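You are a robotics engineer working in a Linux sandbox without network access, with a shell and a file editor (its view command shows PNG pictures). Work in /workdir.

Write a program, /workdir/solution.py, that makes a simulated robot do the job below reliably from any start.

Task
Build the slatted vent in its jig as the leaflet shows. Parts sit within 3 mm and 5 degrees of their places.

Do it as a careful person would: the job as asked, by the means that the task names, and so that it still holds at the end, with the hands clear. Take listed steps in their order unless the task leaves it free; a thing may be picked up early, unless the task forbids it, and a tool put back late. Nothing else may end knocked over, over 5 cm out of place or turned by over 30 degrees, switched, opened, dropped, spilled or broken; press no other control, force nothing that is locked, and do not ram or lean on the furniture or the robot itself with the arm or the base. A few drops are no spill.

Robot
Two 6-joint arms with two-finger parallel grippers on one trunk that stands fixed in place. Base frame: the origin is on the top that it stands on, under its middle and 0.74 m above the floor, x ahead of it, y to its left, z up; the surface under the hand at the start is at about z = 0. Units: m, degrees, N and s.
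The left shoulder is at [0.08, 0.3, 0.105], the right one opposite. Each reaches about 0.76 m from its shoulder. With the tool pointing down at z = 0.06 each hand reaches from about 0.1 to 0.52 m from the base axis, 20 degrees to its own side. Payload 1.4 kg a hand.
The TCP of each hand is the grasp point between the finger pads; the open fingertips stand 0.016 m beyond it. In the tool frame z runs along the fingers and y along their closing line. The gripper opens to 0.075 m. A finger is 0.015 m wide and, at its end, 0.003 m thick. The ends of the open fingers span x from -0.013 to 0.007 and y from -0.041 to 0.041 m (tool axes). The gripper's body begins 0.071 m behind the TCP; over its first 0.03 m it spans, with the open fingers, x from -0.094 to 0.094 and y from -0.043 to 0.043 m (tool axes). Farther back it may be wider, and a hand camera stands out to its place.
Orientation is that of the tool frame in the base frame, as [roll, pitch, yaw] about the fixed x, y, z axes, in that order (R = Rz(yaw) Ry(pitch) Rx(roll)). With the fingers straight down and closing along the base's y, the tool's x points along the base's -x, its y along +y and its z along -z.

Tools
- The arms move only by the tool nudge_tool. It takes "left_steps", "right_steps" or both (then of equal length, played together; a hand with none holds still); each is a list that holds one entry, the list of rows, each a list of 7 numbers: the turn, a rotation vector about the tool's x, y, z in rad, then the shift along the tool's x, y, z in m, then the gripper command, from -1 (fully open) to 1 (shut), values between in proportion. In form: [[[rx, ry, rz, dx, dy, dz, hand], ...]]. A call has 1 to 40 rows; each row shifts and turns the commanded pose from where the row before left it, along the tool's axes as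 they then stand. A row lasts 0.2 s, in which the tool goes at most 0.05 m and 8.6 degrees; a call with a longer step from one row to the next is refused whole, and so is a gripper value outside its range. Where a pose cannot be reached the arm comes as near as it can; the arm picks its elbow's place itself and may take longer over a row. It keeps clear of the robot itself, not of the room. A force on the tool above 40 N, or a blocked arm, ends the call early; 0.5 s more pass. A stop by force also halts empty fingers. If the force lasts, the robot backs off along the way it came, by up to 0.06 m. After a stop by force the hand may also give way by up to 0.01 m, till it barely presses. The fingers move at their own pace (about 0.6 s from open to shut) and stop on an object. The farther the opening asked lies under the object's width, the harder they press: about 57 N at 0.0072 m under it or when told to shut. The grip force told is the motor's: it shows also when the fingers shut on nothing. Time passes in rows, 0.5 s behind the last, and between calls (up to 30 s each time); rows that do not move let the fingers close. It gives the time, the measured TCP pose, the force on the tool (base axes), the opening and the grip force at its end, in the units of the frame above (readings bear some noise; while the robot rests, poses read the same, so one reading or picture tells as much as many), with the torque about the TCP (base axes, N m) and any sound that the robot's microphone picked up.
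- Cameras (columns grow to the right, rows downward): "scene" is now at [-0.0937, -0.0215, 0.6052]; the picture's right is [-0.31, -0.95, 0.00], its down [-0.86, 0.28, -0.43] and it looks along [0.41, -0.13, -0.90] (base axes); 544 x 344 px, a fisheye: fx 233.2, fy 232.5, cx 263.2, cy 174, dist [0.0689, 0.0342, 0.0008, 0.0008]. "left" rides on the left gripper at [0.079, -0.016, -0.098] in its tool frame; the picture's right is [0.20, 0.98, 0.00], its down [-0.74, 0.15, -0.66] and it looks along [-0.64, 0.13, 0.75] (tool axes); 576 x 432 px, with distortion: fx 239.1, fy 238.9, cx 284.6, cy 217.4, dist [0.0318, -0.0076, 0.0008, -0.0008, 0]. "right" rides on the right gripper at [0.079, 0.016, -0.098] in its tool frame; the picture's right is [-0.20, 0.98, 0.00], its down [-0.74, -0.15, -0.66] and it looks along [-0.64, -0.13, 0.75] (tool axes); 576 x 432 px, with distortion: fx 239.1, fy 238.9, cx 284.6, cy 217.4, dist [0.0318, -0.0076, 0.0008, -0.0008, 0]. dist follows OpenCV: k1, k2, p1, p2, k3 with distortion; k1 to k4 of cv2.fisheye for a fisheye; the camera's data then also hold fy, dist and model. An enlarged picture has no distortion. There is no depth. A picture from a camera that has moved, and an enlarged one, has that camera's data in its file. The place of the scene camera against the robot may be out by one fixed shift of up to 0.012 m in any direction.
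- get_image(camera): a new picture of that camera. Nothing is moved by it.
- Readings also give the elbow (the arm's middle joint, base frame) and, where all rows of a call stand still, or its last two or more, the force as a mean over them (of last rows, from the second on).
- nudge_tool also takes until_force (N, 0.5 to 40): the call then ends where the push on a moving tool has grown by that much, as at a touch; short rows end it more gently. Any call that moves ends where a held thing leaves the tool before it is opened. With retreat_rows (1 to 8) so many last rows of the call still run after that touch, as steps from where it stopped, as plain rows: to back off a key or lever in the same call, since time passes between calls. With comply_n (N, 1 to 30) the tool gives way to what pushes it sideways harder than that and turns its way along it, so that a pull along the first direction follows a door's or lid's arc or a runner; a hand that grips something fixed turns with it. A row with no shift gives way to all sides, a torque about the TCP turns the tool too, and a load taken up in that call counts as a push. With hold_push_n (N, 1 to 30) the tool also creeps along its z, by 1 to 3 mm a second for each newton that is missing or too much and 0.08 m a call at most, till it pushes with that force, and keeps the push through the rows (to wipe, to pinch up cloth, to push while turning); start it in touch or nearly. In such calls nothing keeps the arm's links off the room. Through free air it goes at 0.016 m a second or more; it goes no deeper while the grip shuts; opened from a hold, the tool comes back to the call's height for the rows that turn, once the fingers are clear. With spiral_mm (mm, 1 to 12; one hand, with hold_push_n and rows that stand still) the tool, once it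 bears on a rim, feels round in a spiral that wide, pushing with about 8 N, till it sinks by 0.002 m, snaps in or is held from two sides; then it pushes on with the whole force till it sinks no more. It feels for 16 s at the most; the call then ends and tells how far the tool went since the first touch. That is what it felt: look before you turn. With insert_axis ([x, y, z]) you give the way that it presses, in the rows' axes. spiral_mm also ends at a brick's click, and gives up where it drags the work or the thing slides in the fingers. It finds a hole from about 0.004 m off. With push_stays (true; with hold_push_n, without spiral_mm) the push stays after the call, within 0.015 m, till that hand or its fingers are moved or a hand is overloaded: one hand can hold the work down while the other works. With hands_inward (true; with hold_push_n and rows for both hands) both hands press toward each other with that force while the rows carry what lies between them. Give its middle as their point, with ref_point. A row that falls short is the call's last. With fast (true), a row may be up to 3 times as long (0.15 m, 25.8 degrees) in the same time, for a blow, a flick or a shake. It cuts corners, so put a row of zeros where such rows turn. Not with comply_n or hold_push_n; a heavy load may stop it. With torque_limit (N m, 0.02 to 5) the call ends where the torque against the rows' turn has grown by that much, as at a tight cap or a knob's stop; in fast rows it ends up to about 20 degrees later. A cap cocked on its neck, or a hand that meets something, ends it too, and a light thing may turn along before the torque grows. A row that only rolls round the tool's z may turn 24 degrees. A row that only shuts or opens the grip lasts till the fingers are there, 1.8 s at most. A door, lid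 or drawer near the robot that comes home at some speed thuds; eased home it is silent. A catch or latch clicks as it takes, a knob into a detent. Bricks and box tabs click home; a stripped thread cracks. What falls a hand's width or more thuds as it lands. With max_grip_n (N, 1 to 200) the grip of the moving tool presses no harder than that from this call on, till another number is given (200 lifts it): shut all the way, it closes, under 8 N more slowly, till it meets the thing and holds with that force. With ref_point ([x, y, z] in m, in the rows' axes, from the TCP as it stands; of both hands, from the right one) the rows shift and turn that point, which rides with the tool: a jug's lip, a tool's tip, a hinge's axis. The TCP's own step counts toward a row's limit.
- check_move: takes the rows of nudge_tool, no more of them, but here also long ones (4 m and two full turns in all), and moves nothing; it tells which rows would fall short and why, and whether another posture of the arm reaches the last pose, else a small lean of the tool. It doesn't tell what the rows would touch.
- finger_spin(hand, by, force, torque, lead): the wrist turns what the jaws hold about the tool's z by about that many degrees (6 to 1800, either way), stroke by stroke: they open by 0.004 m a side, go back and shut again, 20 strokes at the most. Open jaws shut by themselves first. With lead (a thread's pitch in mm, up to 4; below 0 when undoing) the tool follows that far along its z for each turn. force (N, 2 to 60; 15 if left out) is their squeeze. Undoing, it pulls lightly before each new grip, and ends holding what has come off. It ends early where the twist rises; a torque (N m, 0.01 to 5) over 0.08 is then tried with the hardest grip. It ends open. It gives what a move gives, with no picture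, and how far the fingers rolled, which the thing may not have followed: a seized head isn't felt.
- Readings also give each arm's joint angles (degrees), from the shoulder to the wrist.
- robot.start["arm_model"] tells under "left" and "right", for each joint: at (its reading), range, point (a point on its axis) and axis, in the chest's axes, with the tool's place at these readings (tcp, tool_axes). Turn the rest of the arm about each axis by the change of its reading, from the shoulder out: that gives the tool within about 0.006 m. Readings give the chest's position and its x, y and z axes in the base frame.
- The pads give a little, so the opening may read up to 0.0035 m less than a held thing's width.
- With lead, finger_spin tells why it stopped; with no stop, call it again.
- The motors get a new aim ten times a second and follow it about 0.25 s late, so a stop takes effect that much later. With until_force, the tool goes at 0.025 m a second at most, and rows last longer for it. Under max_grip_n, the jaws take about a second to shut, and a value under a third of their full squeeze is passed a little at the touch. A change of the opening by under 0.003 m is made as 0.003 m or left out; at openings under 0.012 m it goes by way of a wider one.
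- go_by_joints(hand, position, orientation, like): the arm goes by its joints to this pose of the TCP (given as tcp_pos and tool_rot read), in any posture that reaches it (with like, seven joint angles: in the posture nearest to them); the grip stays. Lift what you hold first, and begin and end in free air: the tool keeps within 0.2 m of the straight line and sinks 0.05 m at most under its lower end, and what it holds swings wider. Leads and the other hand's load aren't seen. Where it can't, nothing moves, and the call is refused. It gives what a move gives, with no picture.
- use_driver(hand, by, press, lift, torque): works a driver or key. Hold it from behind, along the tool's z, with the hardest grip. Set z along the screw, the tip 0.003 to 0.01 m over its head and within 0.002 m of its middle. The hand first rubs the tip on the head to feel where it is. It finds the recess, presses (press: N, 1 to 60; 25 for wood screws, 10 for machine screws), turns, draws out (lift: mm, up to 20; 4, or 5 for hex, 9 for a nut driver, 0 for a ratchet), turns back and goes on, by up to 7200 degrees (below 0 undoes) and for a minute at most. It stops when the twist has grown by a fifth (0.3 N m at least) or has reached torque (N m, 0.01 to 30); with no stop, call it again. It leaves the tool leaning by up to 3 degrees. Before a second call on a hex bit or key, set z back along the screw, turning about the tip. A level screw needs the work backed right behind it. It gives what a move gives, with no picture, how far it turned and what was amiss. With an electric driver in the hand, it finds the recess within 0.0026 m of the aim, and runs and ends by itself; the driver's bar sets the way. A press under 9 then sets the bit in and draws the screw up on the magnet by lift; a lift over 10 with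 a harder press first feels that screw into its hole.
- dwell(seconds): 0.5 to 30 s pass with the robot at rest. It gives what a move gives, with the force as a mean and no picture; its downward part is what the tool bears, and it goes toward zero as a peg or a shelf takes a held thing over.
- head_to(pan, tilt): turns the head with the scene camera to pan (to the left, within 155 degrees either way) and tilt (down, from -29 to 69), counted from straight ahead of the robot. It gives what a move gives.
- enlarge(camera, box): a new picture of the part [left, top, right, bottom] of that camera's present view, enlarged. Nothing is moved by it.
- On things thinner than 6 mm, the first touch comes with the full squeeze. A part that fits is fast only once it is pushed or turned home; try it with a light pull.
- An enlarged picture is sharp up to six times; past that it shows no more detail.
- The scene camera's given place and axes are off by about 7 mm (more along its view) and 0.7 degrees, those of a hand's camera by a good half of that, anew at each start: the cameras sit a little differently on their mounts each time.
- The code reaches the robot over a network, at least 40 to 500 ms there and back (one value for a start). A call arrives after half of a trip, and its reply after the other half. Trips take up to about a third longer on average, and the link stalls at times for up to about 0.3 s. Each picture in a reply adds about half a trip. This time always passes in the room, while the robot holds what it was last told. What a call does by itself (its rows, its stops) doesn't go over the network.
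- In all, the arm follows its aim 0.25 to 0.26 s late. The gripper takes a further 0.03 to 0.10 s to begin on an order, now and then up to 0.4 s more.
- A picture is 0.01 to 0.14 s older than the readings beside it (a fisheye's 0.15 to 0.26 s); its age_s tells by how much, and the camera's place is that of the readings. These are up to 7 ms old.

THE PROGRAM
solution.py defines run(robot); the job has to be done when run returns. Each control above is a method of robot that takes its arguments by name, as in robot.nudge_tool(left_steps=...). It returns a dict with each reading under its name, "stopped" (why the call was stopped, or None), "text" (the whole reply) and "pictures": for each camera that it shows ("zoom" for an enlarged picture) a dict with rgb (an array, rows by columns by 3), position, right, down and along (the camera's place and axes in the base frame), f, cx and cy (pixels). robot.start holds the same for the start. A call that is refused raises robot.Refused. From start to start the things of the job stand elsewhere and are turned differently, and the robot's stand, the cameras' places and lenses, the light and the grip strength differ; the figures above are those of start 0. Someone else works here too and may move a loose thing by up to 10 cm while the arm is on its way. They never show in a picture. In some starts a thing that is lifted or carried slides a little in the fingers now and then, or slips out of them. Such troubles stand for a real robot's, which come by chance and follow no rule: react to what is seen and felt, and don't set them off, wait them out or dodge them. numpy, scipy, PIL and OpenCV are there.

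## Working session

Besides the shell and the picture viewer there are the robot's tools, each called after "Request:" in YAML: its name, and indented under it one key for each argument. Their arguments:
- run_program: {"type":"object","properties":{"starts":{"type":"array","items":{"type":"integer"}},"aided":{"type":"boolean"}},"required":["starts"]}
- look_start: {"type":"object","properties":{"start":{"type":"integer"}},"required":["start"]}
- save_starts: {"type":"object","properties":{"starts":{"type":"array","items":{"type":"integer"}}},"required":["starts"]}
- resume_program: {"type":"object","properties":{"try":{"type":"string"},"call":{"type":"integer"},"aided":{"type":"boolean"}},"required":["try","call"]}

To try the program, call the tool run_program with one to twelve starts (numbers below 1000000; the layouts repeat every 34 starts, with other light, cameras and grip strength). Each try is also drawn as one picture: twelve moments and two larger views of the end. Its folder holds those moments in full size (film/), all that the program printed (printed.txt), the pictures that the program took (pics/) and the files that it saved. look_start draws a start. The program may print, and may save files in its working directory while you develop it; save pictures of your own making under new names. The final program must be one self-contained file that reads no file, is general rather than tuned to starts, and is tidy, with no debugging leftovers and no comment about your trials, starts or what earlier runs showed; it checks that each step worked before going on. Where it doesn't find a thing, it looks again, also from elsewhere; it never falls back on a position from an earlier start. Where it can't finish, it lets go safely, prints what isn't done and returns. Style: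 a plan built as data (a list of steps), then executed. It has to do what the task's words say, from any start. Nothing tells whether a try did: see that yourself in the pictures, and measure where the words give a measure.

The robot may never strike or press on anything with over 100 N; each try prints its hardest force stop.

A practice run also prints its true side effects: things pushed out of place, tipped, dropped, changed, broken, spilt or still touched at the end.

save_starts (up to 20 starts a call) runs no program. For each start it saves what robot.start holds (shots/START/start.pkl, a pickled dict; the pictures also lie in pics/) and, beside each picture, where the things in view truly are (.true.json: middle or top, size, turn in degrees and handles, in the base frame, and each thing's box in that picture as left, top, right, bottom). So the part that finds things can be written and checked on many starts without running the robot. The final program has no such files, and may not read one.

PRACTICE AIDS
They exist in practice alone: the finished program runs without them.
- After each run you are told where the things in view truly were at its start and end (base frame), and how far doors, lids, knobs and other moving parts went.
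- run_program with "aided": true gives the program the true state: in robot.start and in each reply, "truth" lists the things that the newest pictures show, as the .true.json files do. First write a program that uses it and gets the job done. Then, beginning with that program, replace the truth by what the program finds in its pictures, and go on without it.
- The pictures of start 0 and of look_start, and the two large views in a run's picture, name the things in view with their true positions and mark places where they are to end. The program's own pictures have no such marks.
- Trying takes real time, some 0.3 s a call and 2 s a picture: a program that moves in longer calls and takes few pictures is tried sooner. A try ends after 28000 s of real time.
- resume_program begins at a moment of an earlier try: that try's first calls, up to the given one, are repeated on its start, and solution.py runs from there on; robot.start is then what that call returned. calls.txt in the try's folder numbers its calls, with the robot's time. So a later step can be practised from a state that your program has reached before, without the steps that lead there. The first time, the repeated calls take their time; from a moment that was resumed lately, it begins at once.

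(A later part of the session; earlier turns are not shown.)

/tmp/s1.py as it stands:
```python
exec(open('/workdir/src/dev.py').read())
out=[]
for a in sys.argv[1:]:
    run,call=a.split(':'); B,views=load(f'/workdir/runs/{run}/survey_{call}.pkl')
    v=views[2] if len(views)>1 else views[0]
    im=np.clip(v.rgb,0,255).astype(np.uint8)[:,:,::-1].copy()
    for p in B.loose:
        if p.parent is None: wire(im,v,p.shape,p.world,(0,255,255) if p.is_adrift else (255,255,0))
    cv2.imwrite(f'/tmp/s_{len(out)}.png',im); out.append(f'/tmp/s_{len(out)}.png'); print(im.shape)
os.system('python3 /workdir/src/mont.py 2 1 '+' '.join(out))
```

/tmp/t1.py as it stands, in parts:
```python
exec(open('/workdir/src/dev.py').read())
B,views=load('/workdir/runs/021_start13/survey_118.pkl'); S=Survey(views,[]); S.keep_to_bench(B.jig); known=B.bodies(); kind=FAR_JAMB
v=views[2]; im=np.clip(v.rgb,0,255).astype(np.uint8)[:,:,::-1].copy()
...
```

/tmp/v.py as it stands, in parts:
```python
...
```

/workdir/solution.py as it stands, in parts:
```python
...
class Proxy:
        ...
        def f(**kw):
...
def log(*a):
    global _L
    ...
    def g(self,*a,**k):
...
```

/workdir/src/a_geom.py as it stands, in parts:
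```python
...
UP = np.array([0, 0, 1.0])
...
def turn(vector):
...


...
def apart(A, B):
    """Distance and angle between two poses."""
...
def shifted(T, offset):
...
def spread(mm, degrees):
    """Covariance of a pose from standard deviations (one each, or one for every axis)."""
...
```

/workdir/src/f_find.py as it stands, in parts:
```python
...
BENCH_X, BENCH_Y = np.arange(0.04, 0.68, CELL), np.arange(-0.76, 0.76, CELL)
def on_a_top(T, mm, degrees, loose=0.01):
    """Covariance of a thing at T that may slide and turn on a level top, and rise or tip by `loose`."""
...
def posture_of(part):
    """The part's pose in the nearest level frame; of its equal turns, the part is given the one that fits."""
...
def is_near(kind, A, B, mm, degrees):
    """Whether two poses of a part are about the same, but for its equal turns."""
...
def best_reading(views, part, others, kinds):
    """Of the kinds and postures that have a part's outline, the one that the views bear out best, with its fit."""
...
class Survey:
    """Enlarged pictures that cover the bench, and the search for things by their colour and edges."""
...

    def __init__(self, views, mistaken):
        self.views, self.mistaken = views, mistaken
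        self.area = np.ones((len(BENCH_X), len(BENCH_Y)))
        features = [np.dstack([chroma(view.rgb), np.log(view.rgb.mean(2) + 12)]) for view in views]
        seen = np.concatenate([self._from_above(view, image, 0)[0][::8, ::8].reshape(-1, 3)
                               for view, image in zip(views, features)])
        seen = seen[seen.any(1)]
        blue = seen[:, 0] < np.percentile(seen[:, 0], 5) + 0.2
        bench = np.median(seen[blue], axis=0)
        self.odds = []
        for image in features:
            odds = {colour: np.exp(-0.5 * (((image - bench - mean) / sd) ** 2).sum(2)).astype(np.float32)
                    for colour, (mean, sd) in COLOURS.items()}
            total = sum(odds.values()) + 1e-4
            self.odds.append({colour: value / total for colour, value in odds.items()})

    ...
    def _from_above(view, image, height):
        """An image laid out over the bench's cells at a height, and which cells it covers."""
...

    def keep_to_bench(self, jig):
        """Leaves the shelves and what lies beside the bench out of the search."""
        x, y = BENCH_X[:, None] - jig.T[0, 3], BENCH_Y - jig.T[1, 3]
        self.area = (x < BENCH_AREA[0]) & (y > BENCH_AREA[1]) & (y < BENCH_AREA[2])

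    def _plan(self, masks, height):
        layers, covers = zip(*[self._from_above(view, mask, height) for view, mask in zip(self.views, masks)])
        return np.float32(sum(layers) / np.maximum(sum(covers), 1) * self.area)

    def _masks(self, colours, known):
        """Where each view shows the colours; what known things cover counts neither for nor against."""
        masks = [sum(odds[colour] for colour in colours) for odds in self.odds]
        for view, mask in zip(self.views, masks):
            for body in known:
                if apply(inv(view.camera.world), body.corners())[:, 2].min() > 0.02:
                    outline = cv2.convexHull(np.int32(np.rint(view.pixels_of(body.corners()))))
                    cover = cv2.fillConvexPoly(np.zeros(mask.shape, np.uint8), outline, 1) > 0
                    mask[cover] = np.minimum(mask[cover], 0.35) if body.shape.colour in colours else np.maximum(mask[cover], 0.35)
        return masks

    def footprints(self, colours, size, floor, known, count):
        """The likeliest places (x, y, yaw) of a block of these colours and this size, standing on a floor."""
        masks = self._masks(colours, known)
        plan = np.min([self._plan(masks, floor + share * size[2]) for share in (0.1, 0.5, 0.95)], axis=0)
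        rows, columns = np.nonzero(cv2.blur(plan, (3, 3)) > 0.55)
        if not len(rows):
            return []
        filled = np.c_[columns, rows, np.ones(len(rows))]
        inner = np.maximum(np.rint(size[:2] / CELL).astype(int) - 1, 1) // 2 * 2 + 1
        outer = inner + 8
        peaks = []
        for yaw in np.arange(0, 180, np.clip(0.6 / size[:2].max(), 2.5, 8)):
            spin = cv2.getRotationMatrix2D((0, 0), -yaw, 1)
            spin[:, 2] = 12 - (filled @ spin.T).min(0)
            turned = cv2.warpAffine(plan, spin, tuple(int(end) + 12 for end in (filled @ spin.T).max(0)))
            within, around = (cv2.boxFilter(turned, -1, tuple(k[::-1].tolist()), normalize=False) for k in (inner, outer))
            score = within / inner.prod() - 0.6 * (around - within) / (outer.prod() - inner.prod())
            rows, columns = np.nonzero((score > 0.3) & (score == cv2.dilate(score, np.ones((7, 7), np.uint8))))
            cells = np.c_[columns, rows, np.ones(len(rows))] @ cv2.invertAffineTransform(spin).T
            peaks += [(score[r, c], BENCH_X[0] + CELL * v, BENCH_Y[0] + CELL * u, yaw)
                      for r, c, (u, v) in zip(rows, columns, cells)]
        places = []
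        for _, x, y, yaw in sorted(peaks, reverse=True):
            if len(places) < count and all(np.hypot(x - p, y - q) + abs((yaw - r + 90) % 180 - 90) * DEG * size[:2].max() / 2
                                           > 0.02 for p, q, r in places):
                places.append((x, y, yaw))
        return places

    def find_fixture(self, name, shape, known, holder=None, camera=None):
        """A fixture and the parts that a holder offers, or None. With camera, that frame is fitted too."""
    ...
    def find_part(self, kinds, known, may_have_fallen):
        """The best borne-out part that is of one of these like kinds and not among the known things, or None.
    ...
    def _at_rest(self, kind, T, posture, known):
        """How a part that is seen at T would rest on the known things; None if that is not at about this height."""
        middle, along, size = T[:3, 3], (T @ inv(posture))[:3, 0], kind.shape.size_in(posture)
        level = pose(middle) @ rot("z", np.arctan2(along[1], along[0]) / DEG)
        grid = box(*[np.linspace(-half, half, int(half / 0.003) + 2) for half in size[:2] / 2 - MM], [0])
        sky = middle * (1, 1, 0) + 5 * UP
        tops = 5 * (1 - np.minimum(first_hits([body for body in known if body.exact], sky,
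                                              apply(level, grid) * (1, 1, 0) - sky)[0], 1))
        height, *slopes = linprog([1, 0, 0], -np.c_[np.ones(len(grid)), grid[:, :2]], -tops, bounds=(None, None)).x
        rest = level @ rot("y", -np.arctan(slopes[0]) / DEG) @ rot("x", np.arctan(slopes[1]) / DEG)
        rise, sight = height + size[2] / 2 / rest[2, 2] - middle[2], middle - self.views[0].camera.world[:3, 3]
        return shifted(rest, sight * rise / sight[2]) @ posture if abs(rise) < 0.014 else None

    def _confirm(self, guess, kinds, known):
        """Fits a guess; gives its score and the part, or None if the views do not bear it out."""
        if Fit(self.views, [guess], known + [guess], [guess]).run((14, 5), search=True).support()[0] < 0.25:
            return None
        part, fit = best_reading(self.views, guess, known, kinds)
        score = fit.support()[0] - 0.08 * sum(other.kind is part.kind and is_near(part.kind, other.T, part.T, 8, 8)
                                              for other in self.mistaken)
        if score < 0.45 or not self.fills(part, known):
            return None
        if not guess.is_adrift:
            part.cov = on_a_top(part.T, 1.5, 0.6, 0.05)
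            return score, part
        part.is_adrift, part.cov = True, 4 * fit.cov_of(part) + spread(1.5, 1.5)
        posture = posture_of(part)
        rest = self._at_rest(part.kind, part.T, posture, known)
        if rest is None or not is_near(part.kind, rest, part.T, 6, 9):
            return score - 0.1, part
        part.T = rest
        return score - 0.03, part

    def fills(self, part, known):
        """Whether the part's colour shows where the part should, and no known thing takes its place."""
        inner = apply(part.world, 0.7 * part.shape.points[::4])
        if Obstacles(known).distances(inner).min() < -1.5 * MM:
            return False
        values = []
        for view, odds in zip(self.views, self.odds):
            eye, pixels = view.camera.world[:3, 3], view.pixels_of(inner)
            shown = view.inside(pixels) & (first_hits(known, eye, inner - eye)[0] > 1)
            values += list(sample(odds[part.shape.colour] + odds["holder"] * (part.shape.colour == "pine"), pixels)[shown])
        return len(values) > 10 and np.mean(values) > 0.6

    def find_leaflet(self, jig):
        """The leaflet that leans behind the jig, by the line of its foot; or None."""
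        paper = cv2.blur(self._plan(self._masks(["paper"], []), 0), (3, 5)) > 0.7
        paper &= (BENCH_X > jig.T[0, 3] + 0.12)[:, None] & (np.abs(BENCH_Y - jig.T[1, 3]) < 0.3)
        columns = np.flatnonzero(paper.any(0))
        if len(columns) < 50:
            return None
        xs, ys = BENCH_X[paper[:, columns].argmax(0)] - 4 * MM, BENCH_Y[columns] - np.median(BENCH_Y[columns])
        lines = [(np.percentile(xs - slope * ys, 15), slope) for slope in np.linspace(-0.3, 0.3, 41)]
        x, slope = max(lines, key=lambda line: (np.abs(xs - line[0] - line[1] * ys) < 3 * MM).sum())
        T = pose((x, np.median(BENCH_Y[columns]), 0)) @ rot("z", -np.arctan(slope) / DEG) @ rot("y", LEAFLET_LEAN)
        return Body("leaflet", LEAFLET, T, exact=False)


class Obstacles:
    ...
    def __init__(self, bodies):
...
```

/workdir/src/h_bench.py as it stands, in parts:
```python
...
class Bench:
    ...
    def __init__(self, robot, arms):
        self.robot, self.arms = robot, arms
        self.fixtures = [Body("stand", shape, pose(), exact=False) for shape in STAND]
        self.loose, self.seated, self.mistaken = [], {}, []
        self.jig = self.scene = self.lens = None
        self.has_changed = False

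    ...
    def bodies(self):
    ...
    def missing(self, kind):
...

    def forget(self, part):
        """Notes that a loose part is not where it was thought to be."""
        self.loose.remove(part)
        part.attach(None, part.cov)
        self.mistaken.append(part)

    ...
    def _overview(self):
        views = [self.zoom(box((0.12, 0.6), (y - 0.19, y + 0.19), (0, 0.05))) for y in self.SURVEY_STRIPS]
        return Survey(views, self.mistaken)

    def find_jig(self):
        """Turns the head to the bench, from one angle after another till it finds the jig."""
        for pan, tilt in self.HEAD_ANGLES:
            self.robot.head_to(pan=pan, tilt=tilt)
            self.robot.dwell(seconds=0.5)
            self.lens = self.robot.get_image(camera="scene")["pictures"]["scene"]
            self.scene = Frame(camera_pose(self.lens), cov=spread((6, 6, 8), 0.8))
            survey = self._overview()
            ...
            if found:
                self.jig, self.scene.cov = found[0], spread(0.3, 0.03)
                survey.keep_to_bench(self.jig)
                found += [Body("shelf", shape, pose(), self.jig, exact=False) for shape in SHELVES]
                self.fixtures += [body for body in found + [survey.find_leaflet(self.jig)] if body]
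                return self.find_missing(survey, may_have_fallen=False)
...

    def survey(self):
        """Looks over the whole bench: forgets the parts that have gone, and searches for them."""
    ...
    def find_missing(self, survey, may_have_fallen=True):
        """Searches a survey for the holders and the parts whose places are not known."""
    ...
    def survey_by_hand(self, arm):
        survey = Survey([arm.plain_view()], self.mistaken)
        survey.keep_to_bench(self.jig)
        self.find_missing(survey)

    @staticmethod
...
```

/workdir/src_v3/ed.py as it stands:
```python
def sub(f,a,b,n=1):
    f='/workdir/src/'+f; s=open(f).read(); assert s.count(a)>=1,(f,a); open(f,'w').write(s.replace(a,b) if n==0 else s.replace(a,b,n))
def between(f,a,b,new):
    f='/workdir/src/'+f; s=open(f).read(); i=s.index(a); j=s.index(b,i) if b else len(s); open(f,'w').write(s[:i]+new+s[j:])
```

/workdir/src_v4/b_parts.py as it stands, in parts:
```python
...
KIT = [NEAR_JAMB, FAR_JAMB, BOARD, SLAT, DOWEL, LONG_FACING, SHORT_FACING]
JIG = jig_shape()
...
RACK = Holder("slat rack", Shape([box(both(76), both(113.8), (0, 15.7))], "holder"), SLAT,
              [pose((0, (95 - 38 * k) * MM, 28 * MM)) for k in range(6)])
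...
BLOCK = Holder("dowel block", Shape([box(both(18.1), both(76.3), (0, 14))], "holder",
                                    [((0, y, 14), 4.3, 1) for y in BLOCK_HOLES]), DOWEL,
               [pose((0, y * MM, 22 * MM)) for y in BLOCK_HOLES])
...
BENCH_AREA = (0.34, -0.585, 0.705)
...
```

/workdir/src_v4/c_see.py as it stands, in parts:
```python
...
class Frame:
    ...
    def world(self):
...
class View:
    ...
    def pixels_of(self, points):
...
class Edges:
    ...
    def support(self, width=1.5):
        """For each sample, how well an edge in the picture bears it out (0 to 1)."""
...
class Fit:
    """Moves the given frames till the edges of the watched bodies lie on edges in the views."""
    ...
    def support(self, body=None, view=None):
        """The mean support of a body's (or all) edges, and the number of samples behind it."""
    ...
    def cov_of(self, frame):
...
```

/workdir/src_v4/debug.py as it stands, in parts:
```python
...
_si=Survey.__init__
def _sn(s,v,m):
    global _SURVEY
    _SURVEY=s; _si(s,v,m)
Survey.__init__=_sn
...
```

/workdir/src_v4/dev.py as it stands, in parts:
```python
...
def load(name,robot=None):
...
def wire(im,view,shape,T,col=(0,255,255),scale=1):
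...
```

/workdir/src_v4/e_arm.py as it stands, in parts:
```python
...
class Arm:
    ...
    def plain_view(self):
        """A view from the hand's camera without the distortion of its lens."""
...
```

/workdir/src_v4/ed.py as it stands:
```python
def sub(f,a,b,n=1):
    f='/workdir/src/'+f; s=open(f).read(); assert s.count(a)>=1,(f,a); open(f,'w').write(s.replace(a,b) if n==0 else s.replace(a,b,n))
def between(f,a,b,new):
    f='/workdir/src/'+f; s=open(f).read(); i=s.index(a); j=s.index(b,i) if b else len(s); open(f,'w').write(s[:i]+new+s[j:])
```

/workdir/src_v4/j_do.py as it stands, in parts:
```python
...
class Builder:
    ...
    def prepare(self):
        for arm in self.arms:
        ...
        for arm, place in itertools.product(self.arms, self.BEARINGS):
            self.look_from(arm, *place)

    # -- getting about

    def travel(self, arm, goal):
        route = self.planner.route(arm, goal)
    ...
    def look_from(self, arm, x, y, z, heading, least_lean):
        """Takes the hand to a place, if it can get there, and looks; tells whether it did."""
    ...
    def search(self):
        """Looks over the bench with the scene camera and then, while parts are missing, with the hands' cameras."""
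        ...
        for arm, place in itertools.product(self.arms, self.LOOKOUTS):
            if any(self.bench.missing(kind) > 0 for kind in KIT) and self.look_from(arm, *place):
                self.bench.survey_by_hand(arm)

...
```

View /workdir/pics/m.png

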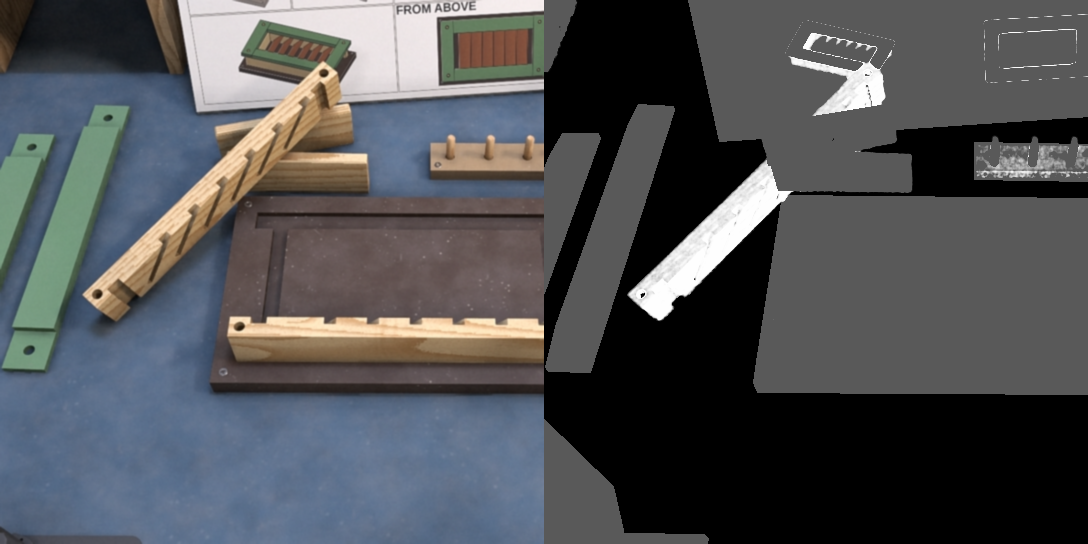

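```bash
cd /workdir && cat > /tmp/e.py <<'E'
exec(open('/workdir/src/ed.py').read())
sub('f_find.py','''    def __init__(self, views, mistaken):
        self.views, self.mistaken = views, mistaken
        self.area = np.ones((len(BENCH_X), len(BENCH_Y)))
''','''    def __init__(self, views, mistaken, jig):
        self.views, self.mistaken, self.jig = views, mistaken, jig
        self.eye = views[0].camera.world[:3, 3]
''')
between('f_find.py','    def keep_to_bench(','    def _masks(','''    def _plan(self, masks, height):
        """The masks seen from above. Once the jig is known, the shelves and what lies beside the bench are left out."""
        layers, covers = zip(*[self._from_above(view, mask, height) for view, mask in zip(self.views, masks)])
        plan = np.float32(sum(layers) / np.maximum(sum(covers), 1))
        if self.jig:
            y = self.eye[1] + (BENCH_Y - self.eye[1]) / (1 - height / self.eye[2]) - self.jig.T[1, 3]
            plan *= (BENCH_X - self.jig.T[0, 3] < BENCH_AREA[0])[:, None] & (y > BENCH_AREA[1]) & (y < BENCH_AREA[2])
        return plan

''')
sub('f_find.py','''        rise, sight = height + size[2] / 2 / rest[2, 2] - middle[2], middle - self.views[0].camera.world[:3, 3]
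        return shifted(rest, sight * rise / sight[2]) @ posture if abs(rise) < 0.014 else None
''','''        rise, sight = height + size[2] / 2 / rest[2, 2] - middle[2], middle - self.eye
        aside = np.cross(sight, along)
        rest[:3, :3] = turn(-UP * (aside @ rest[:3, 0]) / (aside @ np.cross(UP, rest[:3, 0]))) @ rest[:3, :3]
        return shifted(rest, sight * rise / sight[2]) @ posture if abs(rise) < 0.014 else None
''')
sub('f_find.py','def find_leaflet(self, jig):','def find_leaflet(self):')
sub('f_find.py','paper &= (BENCH_X > jig.T[0, 3] + 0.12)[:, None] & (np.abs(BENCH_Y - jig.T[1, 3]) < 0.3)','paper &= (BENCH_X > self.jig.T[0, 3] + 0.12)[:, None] & (np.abs(BENCH_Y - self.jig.T[1, 3]) < 0.3)')
sub('h_bench.py','return Survey(views, self.mistaken)','return Survey(views, self.mistaken, self.jig)')
sub('h_bench.py','''                self.jig, self.scene.cov = found[0], spread(0.3, 0.03)
                survey.keep_to_bench(self.jig)
''','''                self.jig = survey.jig = found[0]
                self.scene.cov = spread(0.3, 0.03)
''')
sub('h_bench.py','survey.find_leaflet(self.jig)','survey.find_leaflet()')
sub('h_bench.py','''        survey.keep_to_bench(self.jig)
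        self.has_changed''','''        self.has_changed''')
sub('h_bench.py','''        survey = Survey([arm.plain_view()], self.mistaken)
        survey.keep_to_bench(self.jig)
        self.find_missing(survey)
''','''        self.find_missing(Survey([arm.plain_view()], self.mistaken, self.jig))
''')
sub('debug.py','def _sn(s,v,m):','def _sn(s,*a):'); sub('debug.py','_si(s,v,m)','_si(s,*a)')
E
python3 /tmp/e.py; grep -n "keep_to_bench" -r src/*.py; sed -i 's/Survey(views,\[\]); S.keep_to_bench(B.jig)/Survey(views,[],B.jig)/' /tmp/*.py; python3 /tmp/t1.py;  python3 /tmp/s3.py 021_start13:118
```

```text
[('end board', array([443., 115.,  23.])), ('end board', array([492., 132.,  23.]))]
False 0.0 274 279 148 (array([274., 279.,  23.]), array([0., 0., 1.]))
False 0.0 306 258 148 (array([306., 258.,  23.]), array([0., 0., 1.]))
False 0.0 278 286 142 (array([273., 283.,  31.]), array([ 0.  , -0.48,  0.88]))
False 0.018000000000000002 262 272 148 None
False 0.018000000000000002 290 254 148 (array([289., 253.,  44.]), array([0.  , 0.75, 0.66]))
False 0.018000000000000002 267 278 142 None
False 0.038 253 259 148 None
False 0.038 274 246 148 None
False 0.038 255 269 142 None
False 0.058 238 253 148 None
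False 0.058 257 241 148 None
False 0.058 233 246 152 None
True 0.0 416 198 148 None
True 0.0 352 247 145 None
True 0.0 415 194 140 None
True 0.018000000000000002 404 189 148 None
True 0.018000000000000002 408 196 152 None
True 0.018000000000000002 448 165 150 None
True 0.038 393 178 148 (array([396., 179.,  43.]), array([-0.21,  0.97,  0.14]))
True 0.038 397 187 152 (array([399., 188.,  44.]), array([-0.23,  0.97,  0.07]))
True 0.038 427 162 150 (array([423., 161.,  51.]), array([-0.26,  0.96,  0.14]))
True 0.058 404 158 150 None
True 0.058 381 170 148 None
True 0.058 383 178 152 None
[('near jamb', [0.243, 0.0, 0.035], -90.0, 0), ('end board', [0.435, 0.11, 0.023], -1.0, 0), ('far jamb', [0.385, 0.171, 0.056], -42.0, 17), ('end board', [0.484, 0.127, 0.023], 15.0, 0)]
021_start13:118 7s [('far jamb', True, [389.0, 176.0, 40.0], [0.03, 0.81, 0.58]), ('end board', True, [406.0, 109.0, 53.0], [0.26, 0.02, 0.97])]
```

View /workdir/pics/m.png

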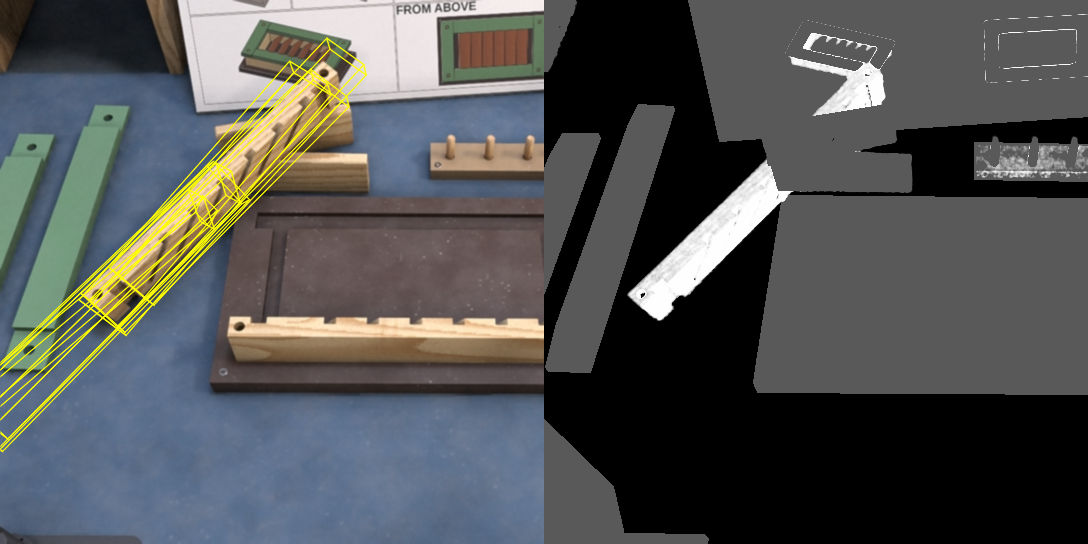

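```bash
cd /workdir && cat > /tmp/e.py <<'E'
exec(open('/workdir/src/ed.py').read())
sub('f_find.py','''            spin[:, 2] = 12 - (filled @ spin.T).min(0)
            turned = cv2.warpAffine(plan, spin, tuple(int(end) + 12 for end in (filled @ spin.T).max(0)))
            within, around = (cv2.boxFilter(turned, -1, tuple(k[::-1].tolist()), normalize=False) for k in (inner, outer))
''','''            spin[:, 2] = outer[::-1] / 2 - (filled @ spin.T).min(0)
            turned = cv2.warpAffine(plan, spin, np.int32((filled @ spin.T).max(0) + outer[::-1] / 2).tolist())
            within, around = (cv2.boxFilter(turned, -1, cells[::-1].tolist(), normalize=False, borderType=cv2.BORDER_CONSTANT)
                              for cells in (inner, outer))
''')
E
python3 /tmp/e.py; python3 /tmp/t1.py;  python3 /tmp/s3.py 021_start13:118
```

```text
[('end board', array([443., 115.,  23.])), ('end board', array([492., 132.,  23.]))]
False 0.0 412 192 148 None
False 0.0 444 172 148 None
False 0.0 352 231 145 None
False 0.018000000000000002 395 186 148 None
False 0.018000000000000002 424 168 148 None
False 0.018000000000000002 343 221 145 (array([337., 218.,  49.]), array([-0.17, -0.1 ,  0.98]))
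False 0.038 408 162 148 (array([409., 162.,  61.]), array([-0.24, -0.13,  0.96]))
False 0.038 390 174 148 (array([393., 175.,  57.]), array([-0.22, -0.13,  0.97]))
False 0.038 374 185 150 (array([380., 187.,  54.]), array([-0.2 , -0.11,  0.97]))
False 0.058 380 164 148 None
False 0.058 396 153 148 None
False 0.058 353 178 148 None
True 0.0 417 198 148 None
True 0.0 352 246 145 None
True 0.0 420 207 155 None
True 0.018000000000000002 405 189 148 None
True 0.018000000000000002 410 196 152 None
True 0.018000000000000002 450 165 150 None
True 0.038 393 179 148 (array([396., 180.,  43.]), array([-0.21,  0.97,  0.13]))
True 0.038 397 186 152 (array([399., 187.,  44.]), array([-0.22,  0.97,  0.12]))
True 0.038 427 161 150 (array([423., 160.,  51.]), array([-0.26,  0.96,  0.14]))
True 0.058 406 158 150 None
True 0.058 381 169 148 None
True 0.058 384 176 152 None
[('near jamb', [0.243, 0.0, 0.035], -90.0, 0), ('end board', [0.435, 0.11, 0.023], -1.0, 0), ('far jamb', [0.385, 0.171, 0.056], -42.0, 17), ('end board', [0.484, 0.127, 0.023], 15.0, 0)]
021_start13:118 7s [('far jamb', True, [429.0, 176.0, 19.0], [0.0, 0.93, -0.38]), ('end board', True, [416.0, 108.0, 46.0], [0.06, -0.09, 0.99])]
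```

```bash
cd /workdir && cat > /tmp/t2.py <<'E'
# t2.py kind run:call  -> all candidates with scores
exec(open('/workdir/src/dev.py').read())
kind=[k for k in KIT if k.name==sys.argv[1]][0]; ims=[]
for a in sys.argv[2:]:
    run,call=a.split(':'); B,views=load(f'/workdir/runs/{run}/survey_{call}.pkl'); B.loose=[p for p in B.loose if not(p.kind is kind and p.is_adrift)]
    S=Survey(views,[],B.jig); known=B.bodies(); c=S._confirm
    def conf(g,kinds,known):
        T=g.T.copy(); r=c(g,kinds,known); f=Fit(views,[g],known+[g],[]).run((4,))
        print((T[:3,3]*1e3).round(),T[2,:3],'->',(g.T[:3,3]*1e3).round(),g.T[2,:3],'%.2f/%d'%f.support(),r and ('%.2f'%r[0],(r[1].T[:3,3]*1e3).round(),r[1].T[2,:3])); return r
    S._confirm=conf
    p=S.find_part([kind],known,True)
    v=views[2] if len(views)>1 else views[0]
    if p: v=min(views,key=lambda v:np.abs(v.pixels_of(p.T[None,:3,3])-v.size/2).max())
    im=np.clip(v.rgb,0,255).astype(np.uint8)[:,:,::-1].copy()
    if p: wire(im,v,p.shape,p.T)
    ims.append(cv2.resize(im,(700,700)))
cv2.imwrite('pics/m.png',np.hstack(ims))
E
python3 /tmp/t2.py "far jamb" 021_start13:118
```

```text
[412. 192.  23.] [0. 0. 1.] -> [413. 189.  23.] [ 0. -0.  1.] 0.35/418 None
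[444. 172.  23.] [0. 0. 1.] -> [440. 172.  23.] [-0.  0.  1.] 0.34/375 None
[352. 231.  23.] [0. 0. 1.] -> [351. 227.  23.] [ 0. -0.  1.] 0.27/521 None
[439. 181.  23.] [0. 0. 1.] -> [440. 173.  23.] [0. 0. 1.] 0.33/377 None
[407. 184.  23.] [0. 0. 1.] -> [410. 190.  23.] [-0. -0.  1.] 0.29/420 None
[428. 169.  23.] [0. 0. 1.] -> [433. 176.  23.] [-0. -0.  1.] 0.29/388 None
[337. 218.  49.] [-0.17 -0.1   0.98] -> [339. 217.  49.] [-0.19 -0.21  0.96] 0.40/499 None
[409. 162.  61.] [-0.24 -0.13  0.96] -> [412. 156.  64.] [-0.23 -0.21  0.95] 0.50/365 ('0.37', array([411., 155.,  67.]), array([0.17, 0.21, 0.96]))
[393. 175.  57.] [-0.22 -0.13  0.97] -> [391. 175.  58.] [-0.21 -0.21  0.96] 0.66/404 ('0.66', array([393., 176.,  56.]), array([0.21, 0.14, 0.97]))
[380. 187.  54.] [-0.2  -0.11  0.97] -> [380. 183.  57.] [-0.13 -0.21  0.97] 0.48/423 ('0.37', array([378., 180.,  62.]), array([-0.11,  0.21, -0.97]))
[396. 180.  43.] [-0.21  0.97  0.13] -> [401. 182.  40.] [-0.13  0.93 -0.33] 0.50/289 None
[399. 187.  44.] [-0.22  0.97  0.12] -> [401. 186.  50.] [-0.14  0.98  0.15] 0.46/276 None
[423. 160.  51.] [-0.26  0.96  0.14] -> [421. 158.  48.] [-0.27  0.96 -0.06] 0.34/241 None
```

```bash
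cd /workdir && cat > /tmp/s9.py <<'E'
# first surveys again, against the earlier result
exec(open('/workdir/src/dev.py').read())
for run in sys.argv[1:]:
    d=f'/workdir/runs/{run}'
    B,views=load(sorted(glob.glob(d+'/survey_*.pkl'),key=lambda f:int(f.split('_')[-1][:-4]))[0])
    for k in KIT: k.shape.holes=k.shape.holes
    old=B.loose; oldf=list(B.fixtures); B.loose=[]; B.fixtures=[f for f in B.fixtures if f.name not in(RACK.name,BLOCK.name)]
    B.zoom=None; t=time.time(); S=Survey(views,[],None); j=S.find_fixture('jig',JIG,[]); S.jig=B.jig; B.find_missing(S,False)
    bad=[(p.name,(p.world[:3,3]*1e3).round().tolist()) for p in B.loose if not any(q.kind is p.kind and is_near(p.kind,p.world,q.world,2,2) for q in old)]
    print(run,'%.0fs'%(time.time()-t),'jig %.1f'%(apart(j[0].T,B.jig.T)[0]*1e3),len(B.loose),bad,flush=True)
E
(python3 /tmp/s9.py $(ls runs | grep ^020) 018_start10 018_start13 018_start8 > /tmp/o1.txt 2>&1 &) ; python3 /tmp/s9.py $(ls runs | grep ^021) 019_start3 019_start10; sleep 25; cat /tmp/o1.txt
```

```text
021_start10 22s jig 0.0 18 []
021_start11 22s jig 0.0 18 []
021_start13 23s jig 0.0 18 []
021_start16 20s jig 0.0 18 []
021_start17 19s jig 0.0 18 []
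021_start18 22s jig 0.0 18 []
021_start19 21s jig 0.0 18 []
021_start2 19s jig 0.0 18 [('near jamb', [275.0, 101.0, 23.0])]
021_start3 23s jig 0.0 18 []
021_start4 23s jig 0.0 18 []
021_start5 18s jig 0.0 18 []
021_start8 23s jig 0.0 18 []
019_start3 22s jig 0.0 18 []
019_start10 22s jig 0.0 18 []
020_start0 21s jig 0.0 18 []
020_start1 21s jig 0.0 18 []
020_start12 19s jig 0.0 18 []
020_start14 21s jig 0.0 18 []
020_start15 18s jig 0.0 18 []
020_start16 20s jig 0.0 18 []
020_start17 20s jig 0.0 18 []
020_start18 22s jig 0.0 18 []
020_start4 21s jig 0.0 18 []
020_start6 23s jig 0.0 17 []
020_start7 22s jig 0.0 18 [('long facing', [203.0, -459.0, 6.0]), ('short facing', [318.0, 511.0, 6.0])]
020_start9 20s jig 0.0 18 []
018_start10 23s jig 0.0 18 []
018_start13 21s jig 0.0 18 [('end board', [491.0, 132.0, 23.0])]
018_start8 14s jig 0.0 18 []
```

```bash
cd /workdir && cat > /tmp/t3.py <<'E'
exec(open('/workdir/src/dev.py').read())
for run in sys.argv[1:]:
    d=f'/workdir/runs/{run}'
    B,views=load(sorted(glob.glob(d+'/survey_*.pkl'),key=lambda f:int(f.split('_')[-1][:-4]))[0])
    print(run,[(p.name,(p.world[:3,3]*1e3).round().tolist(),round(np.degrees(np.arctan2(p.T[1,0],p.T[0,0])))) for p in B.loose if p.parent is None], B.jig.T[:2,3])
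    T=json.load(open(sorted(glob.glob(d+'/lk/*.json'))[0])); print([(t['name'],t['centre'],t.get('yaw')) for t in T if 'facing' in t['name'] or 'board' in t['name']])
E
python3 /tmp/t3.py 020_start6 020_start7 018_start13; grep -h "SURVEY" runs/020_start6/log.txt runs/020_start7/log.txt | cut -c1-200 | head -20; python3 /tmp/s1.py 020_start6:23; cat shots/6/pics/*scene.true.json | python3 -c "
import json,sys
for t in json.load(sys.stdin):
    if 'facing' in t['name']: print(t)"
```

```text
020_start6 [('near jamb', [338.0, 136.0, 23.0], -177), ('far jamb', [353.0, 192.0, 23.0], 4), ('end board', [515.0, 17.0, 23.0], 53), ('end board', [428.0, -180.0, 23.0], 93), ('long facing', [368.0, 264.0, 6.0], 178), ('long facing', [375.0, 387.0, 6.0], 175), ('short facing', [416.0, -374.0, 6.0], 89), ('short facing', [497.0, -406.0, 6.0], 101)] [ 0.31 -0.06]
[('end board', [0.516, 0.024, 0.023], 143.0), ('long facing', [0.371, 0.271, 0.006], 177.0), ('short facing', [0.416, -0.365, 0.006], -1.0), ('end board', [0.429, -0.173, 0.023], -177.0), ('long facing', [0.379, 0.394, 0.006], -5.0), ('short facing', [0.497, -0.398, 0.006], 11.0)]
020_start7 [('near jamb', [384.0, 195.0, 23.0], -5), ('far jamb', [298.0, 258.0, 23.0], 3), ('end board', [444.0, 87.0, 23.0], 91), ('end board', [509.0, 26.0, 23.0], 100), ('long facing', [348.0, 317.0, 6.0], 177), ('long facing', [384.0, 492.0, 6.0], 162), ('short facing', [249.0, -499.0, 6.0], 139), ('short facing', [499.0, -288.0, 6.0], 110)] [ 0.3 -0. ]
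[('end board', [0.451, 0.087, 0.023], 1.0), ('long facing', [0.357, 0.317, 0.006], -4.0), ('short facing', [0.254, -0.496, 0.006], 49.0), ('end board', [0.517, 0.026, 0.023], -171.0), ('long facing', [0.395, 0.493, 0.006], -18.0), ('short facing', [0.504, -0.287, 0.006], -160.0)]
018_start13 [('near jamb', [288.0, 222.0, 23.0], 2), ('far jamb', [366.0, 271.0, 23.0], -2), ('end board', [443.0, 115.0, 23.0], 89), ('end board', [489.0, 131.0, 23.0], 104), ('long facing', [393.0, 326.0, 6.0], 178), ('long facing', [352.0, 392.0, 6.0], -1), ('short facing', [297.0, -504.0, 6.0], 160), ('short facing', [499.0, -298.0, 6.0], 3)] [0.32 0.  ]
[('end board', [0.435, 0.11, 0.023], -1.0), ('long facing', [0.386, 0.32, 0.006], -2.0), ('short facing', [0.289, -0.508, 0.006], -110.0), ('end board', [0.484, 0.127, 0.023], 15.0), ('long facing', [0.345, 0.386, 0.006], -1.0), ('short facing', [0.491, -0.303, 0.006], -87.0)]
  23    44 SURVEY missing {} jig [310.43 -57.39] []
  23    45 SURVEY missing {} jig [304.72  -0.84] []
(544, 544, 3)Traceback (most recent call last):
  File "<string>", line 4, in <module>
    if 'facing' in t['name']: print(t)
                   ~^^^^^^^^
TypeError: string indices must be integers, not 'str'
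```

```bash
cd /workdir && cat > /tmp/t4.py <<'E'
exec(open('/workdir/src/dev.py').read())
run=sys.argv[1]; d=f'/workdir/runs/{run}'
B,views=load(sorted(glob.glob(d+'/survey_*.pkl'),key=lambda f:int(f.split('_')[-1][:-4]))[0])
B.loose=[]; B.fixtures=[f for f in B.fixtures if f.name not in(RACK.name,BLOCK.name)]
S=Survey(views,[],B.jig); c=S._confirm
def conf(g,kinds,known):
    T=g.T.copy(); r=c(g,kinds,known); f=Fit(views,[g],known+[g],[]).run((4,))
    if sys.argv[2] in g.name: print(g.name,(T[:3,3]*1e3).round(),round(np.degrees(np.arctan2(T[1,0],T[0,0]))),'->',(g.T[:3,3]*1e3).round(),'%.2f/%d'%f.support(),r and '%.2f'%r[0])
    return r
S._confirm=conf; B.find_missing(S,False); print({k.name:B.missing(k) for k in KIT})
col=[k for k in KIT if sys.argv[2] in k.name][0].shape.colour
m=S._masks([col],B.fixtures)
cv2.imwrite('pics/m.png',np.vstack([np.hstack([np.uint8(v.rgb.clip(0,255))[:,:,::-1] for v in views[::-1]]),np.dstack([np.hstack([np.uint8(x.clip(0,1)*255) for x in m[::-1]])]*3)])[::2,::2])
E
python3 /tmp/t4.py 020_start6 facing | tail -1 ; python3 /tmp/t4.py 020_start7 "long facing"
```

```text
{'near jamb': 0, 'far jamb': 0, 'end board': 1, 'slat': 0, 'dowel': 0, 'long facing': 0, 'short facing': 0}
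long facing [382. 492.   6.] 162 -> [384. 492.   6.] 0.69/208 0.69
long facing [346. 318.   6.] 178 -> [348. 317.   6.] 0.79/378 0.79
long facing [ 200. -458.    6.] 140 -> [ 203. -458.    6.] 0.72/106 0.72
long facing [345. 317.   6.] 170 -> [348. 317.   6.] 0.79/378 0.79
long facing [382. 493.   6.] 170 -> [385. 492.   6.] 0.70/208 0.70
long facing [217. 321.   6.] 0 -> [216. 324.   6.] 0.41/217 None
long facing [382. 492.   6.] 162 -> [384. 492.   6.] 0.69/208 0.69
long facing [ 200. -458.    6.] 140 -> [ 203. -458.    6.] 0.72/106 0.72
long facing [382. 493.   6.] 170 -> [385. 492.   6.] 0.70/208 0.70
long facing [384. 494.   6.] 155 -> [384. 492.   6.] 0.69/208 0.69
long facing [ 504. -301.    6.] 110 -> [ 504. -303.    6.] 0.32/303 None
long facing [353. 502.   6.] 170 -> [350. 503.   6.] 0.34/164 0.46
{'near jamb': 0, 'far jamb': 0, 'end board': 0, 'slat': 0, 'dowel': 0, 'long facing': 0, 'short facing': 0}
```

View /workdir/pics/m.png

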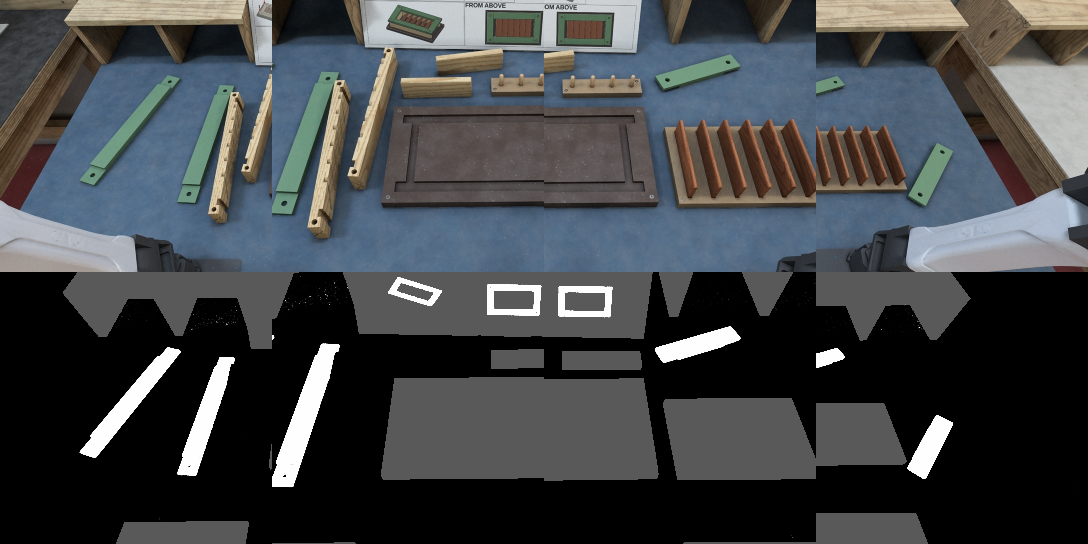

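```bash
cd /workdir && python3 /tmp/t4.py 020_start6 "end board"
```

```text
end board [514.  17.  23.] 55 -> [515.  17.  23.] 0.71/177 0.71
end board [ 430. -181.   23.] 92 -> [ 428. -180.   23.] 0.45/155 None
end board [ 439. -180.   23.] 78 -> [ 441. -182.   23.] 0.26/147 None
end board [ 428. -153.   23.] 101 -> [ 427. -149.   23.] 0.17/168 None
end board [ 433. -201.   23.] 82 -> [ 429. -205.   23.] 0.26/134 None
end board [550.  55.  23.] 41 -> [547.  59.  23.] 0.31/102 None
end board [ 430. -181.   23.] 92 -> [ 428. -180.   23.] 0.45/155 None
end board [ 439. -182.   23.] 78 -> [ 441. -182.   23.] 0.26/147 None
end board [ 428. -155.   23.] 101 -> [ 427. -150.   23.] 0.17/168 None
end board [ 433. -201.   23.] 82 -> [ 429. -205.   23.] 0.26/134 None
end board [ 430. -221.   23.] 82 -> [ 430. -219.   23.] 0.23/139 None
end board [ 440. -151.   23.] 78 -> [ 449. -151.   23.] 0.31/172 None
{'near jamb': 0, 'far jamb': 0, 'end board': 1, 'slat': 0, 'dowel': 0, 'long facing': 0, 'short facing': 0}
```

View /workdir/pics/m.png

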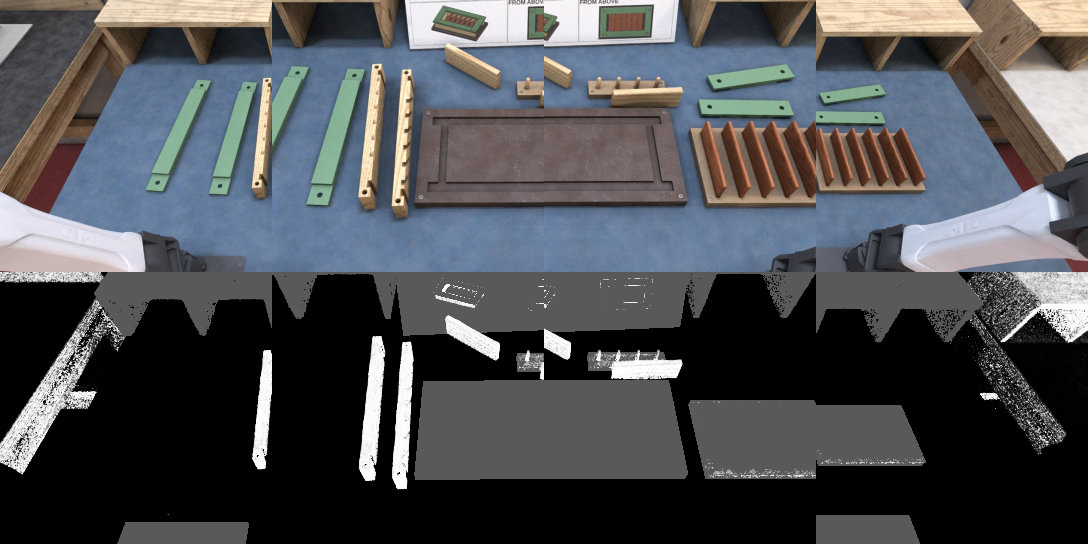

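```bash
cd /workdir && cat > /tmp/e.py <<'E'
exec(open('/workdir/src/ed.py').read())
between('f_find.py','    def _confirm(','    def fills(','''    def _confirm(self, guess, kinds, known):
        """Fits a guess; gives how clearly the views bear it out and the part, or None if they do not."""
        if Fit(self.views, [guess], known + [guess], [guess]).run((14, 5), search=True).support()[0] < 0.25:
            return None
        part, fit = best_reading(self.views, guess, known, kinds)
        support, count = fit.support()
        support -= 0.08 * sum(other.kind is part.kind and is_near(part.kind, other.T, part.T, 8, 8) for other in self.mistaken)
        if support < 0.45 or not self.fills(part, known):
            return None
        if guess.is_adrift:
            part.is_adrift, part.cov = True, 4 * fit.cov_of(part) + spread(1.5, 1.5)
            posture = posture_of(part)
            rest = self._at_rest(part.kind, part.T, posture, known)
            is_at_rest = rest is not None and is_near(part.kind, rest, part.T, 6, 9)
            part.T, support = (rest, support - 0.03) if is_at_rest else (part.T, support - 0.1)
        else:
            part.cov = on_a_top(part.T, 1.5, 0.6, 0.05)
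        return (support - 0.3) * np.sqrt(count), part

''')
sub('h_bench.py','''    def forget(self, part):''','''    def misses_any(self):
        return any(self.missing(kind) > 0 for kind in KIT)

    def forget(self, part):''')
sub('j_do.py','if any(self.bench.missing(kind) > 0 for kind in KIT) and self','if self.bench.misses_any() and self')
sub('j_do.py','''            self.look_from(arm, *place)

    # -- getting about''','''            self.look_from(arm, *place)
        if self.bench.misses_any():
            self.search()

    # -- getting about''')
E
python3 /tmp/e.py; (python3 /tmp/s9.py 020_start7 020_start6 020_start0 018_start13 > /tmp/o1.txt 2>&1 &) ; source /tmp/g.sh; ./ev 021_start4; grep -n "FOUND_IN\|presence\|==== STEP\|SEATED" runs/021_start4/log.txt | cut -c1-170 | head -50; sleep 80; cat /tmp/o1.txt
```

```text
021_start4 3226 5321 END real 5373s [left B@118 e0 f13 w6 135:INJECT 137:injected drop 143:FOUND_IN_SEAT 147:PUSH 159:the left end board is not in its seat 166:FOUND_IN_SEAT 170:PUSH 181:the left end board is not in its seat 187:FOUND_IN_SEAT] [right B@299 302:DRIFT] [slat 4@446 e1 f24 w1 457:INJECT 459:injected drop 473:DRIFT 488:the fingers did not close on the slat 595:DRIFT 607:something is in the way of the left hand 637:the fingers did not close on the slat 657:DRIFT 670:the fingers did not close on the slat] [near left D@839 e1 f9 w1 out2.8] [far left D@902 e1 f3 w2] [far long F@1060 slid2/0] [left short F@1107 e1 f8 w0 slid0/3 slid0/2] [right short F@1169 e61 f185 w92 slid1/2 slid0/3 1278:the right short facing does not go in 1280:SET_DOWN 1282:DRIFT 1403:the short facing to be put aside does not go in 1405:SET_DOWN slid0/4 1433:the right arm was stopped (stopped in row 2 (right hand): th]
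22:  33    93 ==== STEP near jamb real 106s
58:  69   158  presence 114.5
59:  69   158  SEATED near jamb out 0.6 est-true [-0.3  0.4  0.4] y-90.0 t0 [ -0.1   0.4   0.4| 0.04 -0.37 -0.02]
60:  69   158 ==== STEP far jamb real 167s
102: 118   250  presence 175.2
103: 118   250  SEATED far jamb out 0.4 est-true [-0.3  0.4  0.2] y-90.0 t0 [ -0.5   0.4   0.2| 0.02  0.58 -0.14]
104: 118   250 ==== STEP left end board real 253s
132: 143   300  presence 10.3
133: 143   300  FOUND_IN_SEAT left end board 0.008684090894593304
148: 159   334  presence -10.6
154: 166   351  presence 11.0
155: 166   351  FOUND_IN_SEAT left end board 0.004013246809175067
170: 181   383  presence -12.4
176: 187   398  presence 12.6
177: 187   398  FOUND_IN_SEAT left end board 0.003984621332129173
198: 208   435  presence -19.9
204: 214   449  presence 11.0
205: 214   449  FOUND_IN_SEAT left end board 0.00405330517292062
224: 234   488  presence -9.3
230: 241   504  presence 10.6
231: 241   504  FOUND_IN_SEAT left end board 0.0040029989482492775
248: 259   542  presence -8.3
254: 266   559  presence 11.5
255: 266   559  FOUND_IN_SEAT left end board 0.003980420827233483
276: 288   601  presence -6.3
282: 295   619  presence 11.1
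283: 295   619  FOUND_IN_SEAT left end board 0.0016003168047159233
286: 299   619 ==== STEP right end board real 576s
334: 350   702  presence 41.3
335: 350   702  SEATED right end board out 0.3 est-true [-0.6  0.2  0.1] y-90.0 t0 [ -0.6   0.4   0.1|-0.50 -0.08  0.07]
336: 350   702 ==== STEP slat 1 real 668s
367: 380   750  presence 88.6
368: 380   750  SEATED slat 1 out -0.2 est-true [ 0.4  1.  -0.3] y-90.0 t45 [ -0.6   0.6  -0.6| 0.27  0.03 -0.01]
369: 380   750 ==== STEP slat 2 real 722s
404: 415   804  presence 60.2
405: 415   804  SEATED slat 2 out 0.4 est-true [-0.9  0.8  0.3] y-90.0 t45 [ -1.9   0.4  -0.0|-0.09 -0.15  0.02]
406: 415   804 ==== STEP slat 3 real 781s
437: 446   854  presence 65.2
438: 446   854  SEATED slat 3 out 0.4 est-true [-0.9  0.6  0.3] y-90.0 t45 [ -1.9   0.2   0.0|-0.18 -0.22  0.02]
439: 446   854 ==== STEP slat 4 real 838s
461: 465   891  presence -10.2
492: 496   955  presence -26.4
514: 521  1010  presence -43.5
544: 554  1075  presence -42.7
572: 585  1141  presence -43.0
630: 645  1266  presence -42.9
664: 678  1337  presence -40.4
750: 764  1495  presence 67.5
751: 764  1495  SEATED slat 4 out -0.1 est-true [-0.7  0.4 -0.2] y90.0 t135 [ -1.7  -0.0  -0.5| 0.13 -0.19 -0.05]
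752: 764  1495 ==== STEP slat 5 real 1517s
020_start7 14s jig 0.0 18 []
020_start6 13s jig 0.0 17 []
020_start0 14s jig 0.0 18 []
018_start13 14s jig 0.0 18 [('end board', [491.0, 132.0, 23.0])]
```

```bash
cd /workdir && python3 /tmp/v.py 021_start4 143 157 295 && grep -h "presence" runs/02[01]*/log.txt | wc -l; cat > /tmp/p1.py <<'E'
import glob,re,collections,numpy as np
D=collections.defaultdict(list)
for f in sorted(glob.glob('/workdir/runs/02[01]*/log.txt')):
    L=open(f).read().splitlines()
    for i,l in enumerate(L[:-1]):
        if ' presence ' in l and ' SEATED ' in L[i+1]:
            D[L[i+1].split('SEATED ')[1].split(' out')[0]].append(float(l.split()[-1]))
for k,v in D.items(): print(k,np.sort(np.round(v)).astype(int)[:8],np.median(v))
E
python3 /tmp/p1.py
```

```text
near jamb [114 117 120 122 123 124 126 126] 129.6
far jamb [163 175 180 190 192 196 198 199] 203.2
left end board [30 31 33 34 35 36 38 39] 40.6
right end board [ 8  9 14 22 22 23 26 26] 33.400000000000006
slat 1 [57 58 58 59 60 63 64 64] 67.4
slat 2 [29 29 30 31 34 34 34 35] 38.0
slat 3 [32 32 36 38 38 39 40 40] 42.9
slat 4 [31 31 34 37 39 39 39 40] 43.5
slat 5 [33 36 39 44 44 44 44 44] 46.3
slat 6 [12 21 26 31 32 32 33 34] 36.2
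near left dowel [3 4 4 4 5 5 7 7] 11.05
far left dowel [ 0  3  3  5  6  7 11 11] 14.899999999999999
near right dowel [2 2 3 3 3 3 4 4] 6.7
far right dowel [ 5  5  8  9  9  9 10 10] 10.7
near long facing [236 237 241 243 244 246 247 247] 250.7
far long facing [185 188 208 210 210 210 210 211] 217.6
left short facing [33 44 44 48 49 51 55 58] 62.3
right short facing [ 57  88  93 101 102 103 104 106] 113.1Traceback (most recent call last):
  File "/tmp/v.py", line 11, in <module>
    v=[int(x) for x in a.split(',')]; ims.append(crop(run,v[0],v[1:]))
                                                 ~~~~^^^^^^^^^^^^^^^^
  File "/tmp/v.py", line 4, in crop
    f=run_pics(run)[pic_index(run,call)]; im=cv2.imread(f)
                    ~~~~~~~~~^^^^^^^^^^
  File "<string>", line 60, in pic_index
ValueError: 157 is not in list
```

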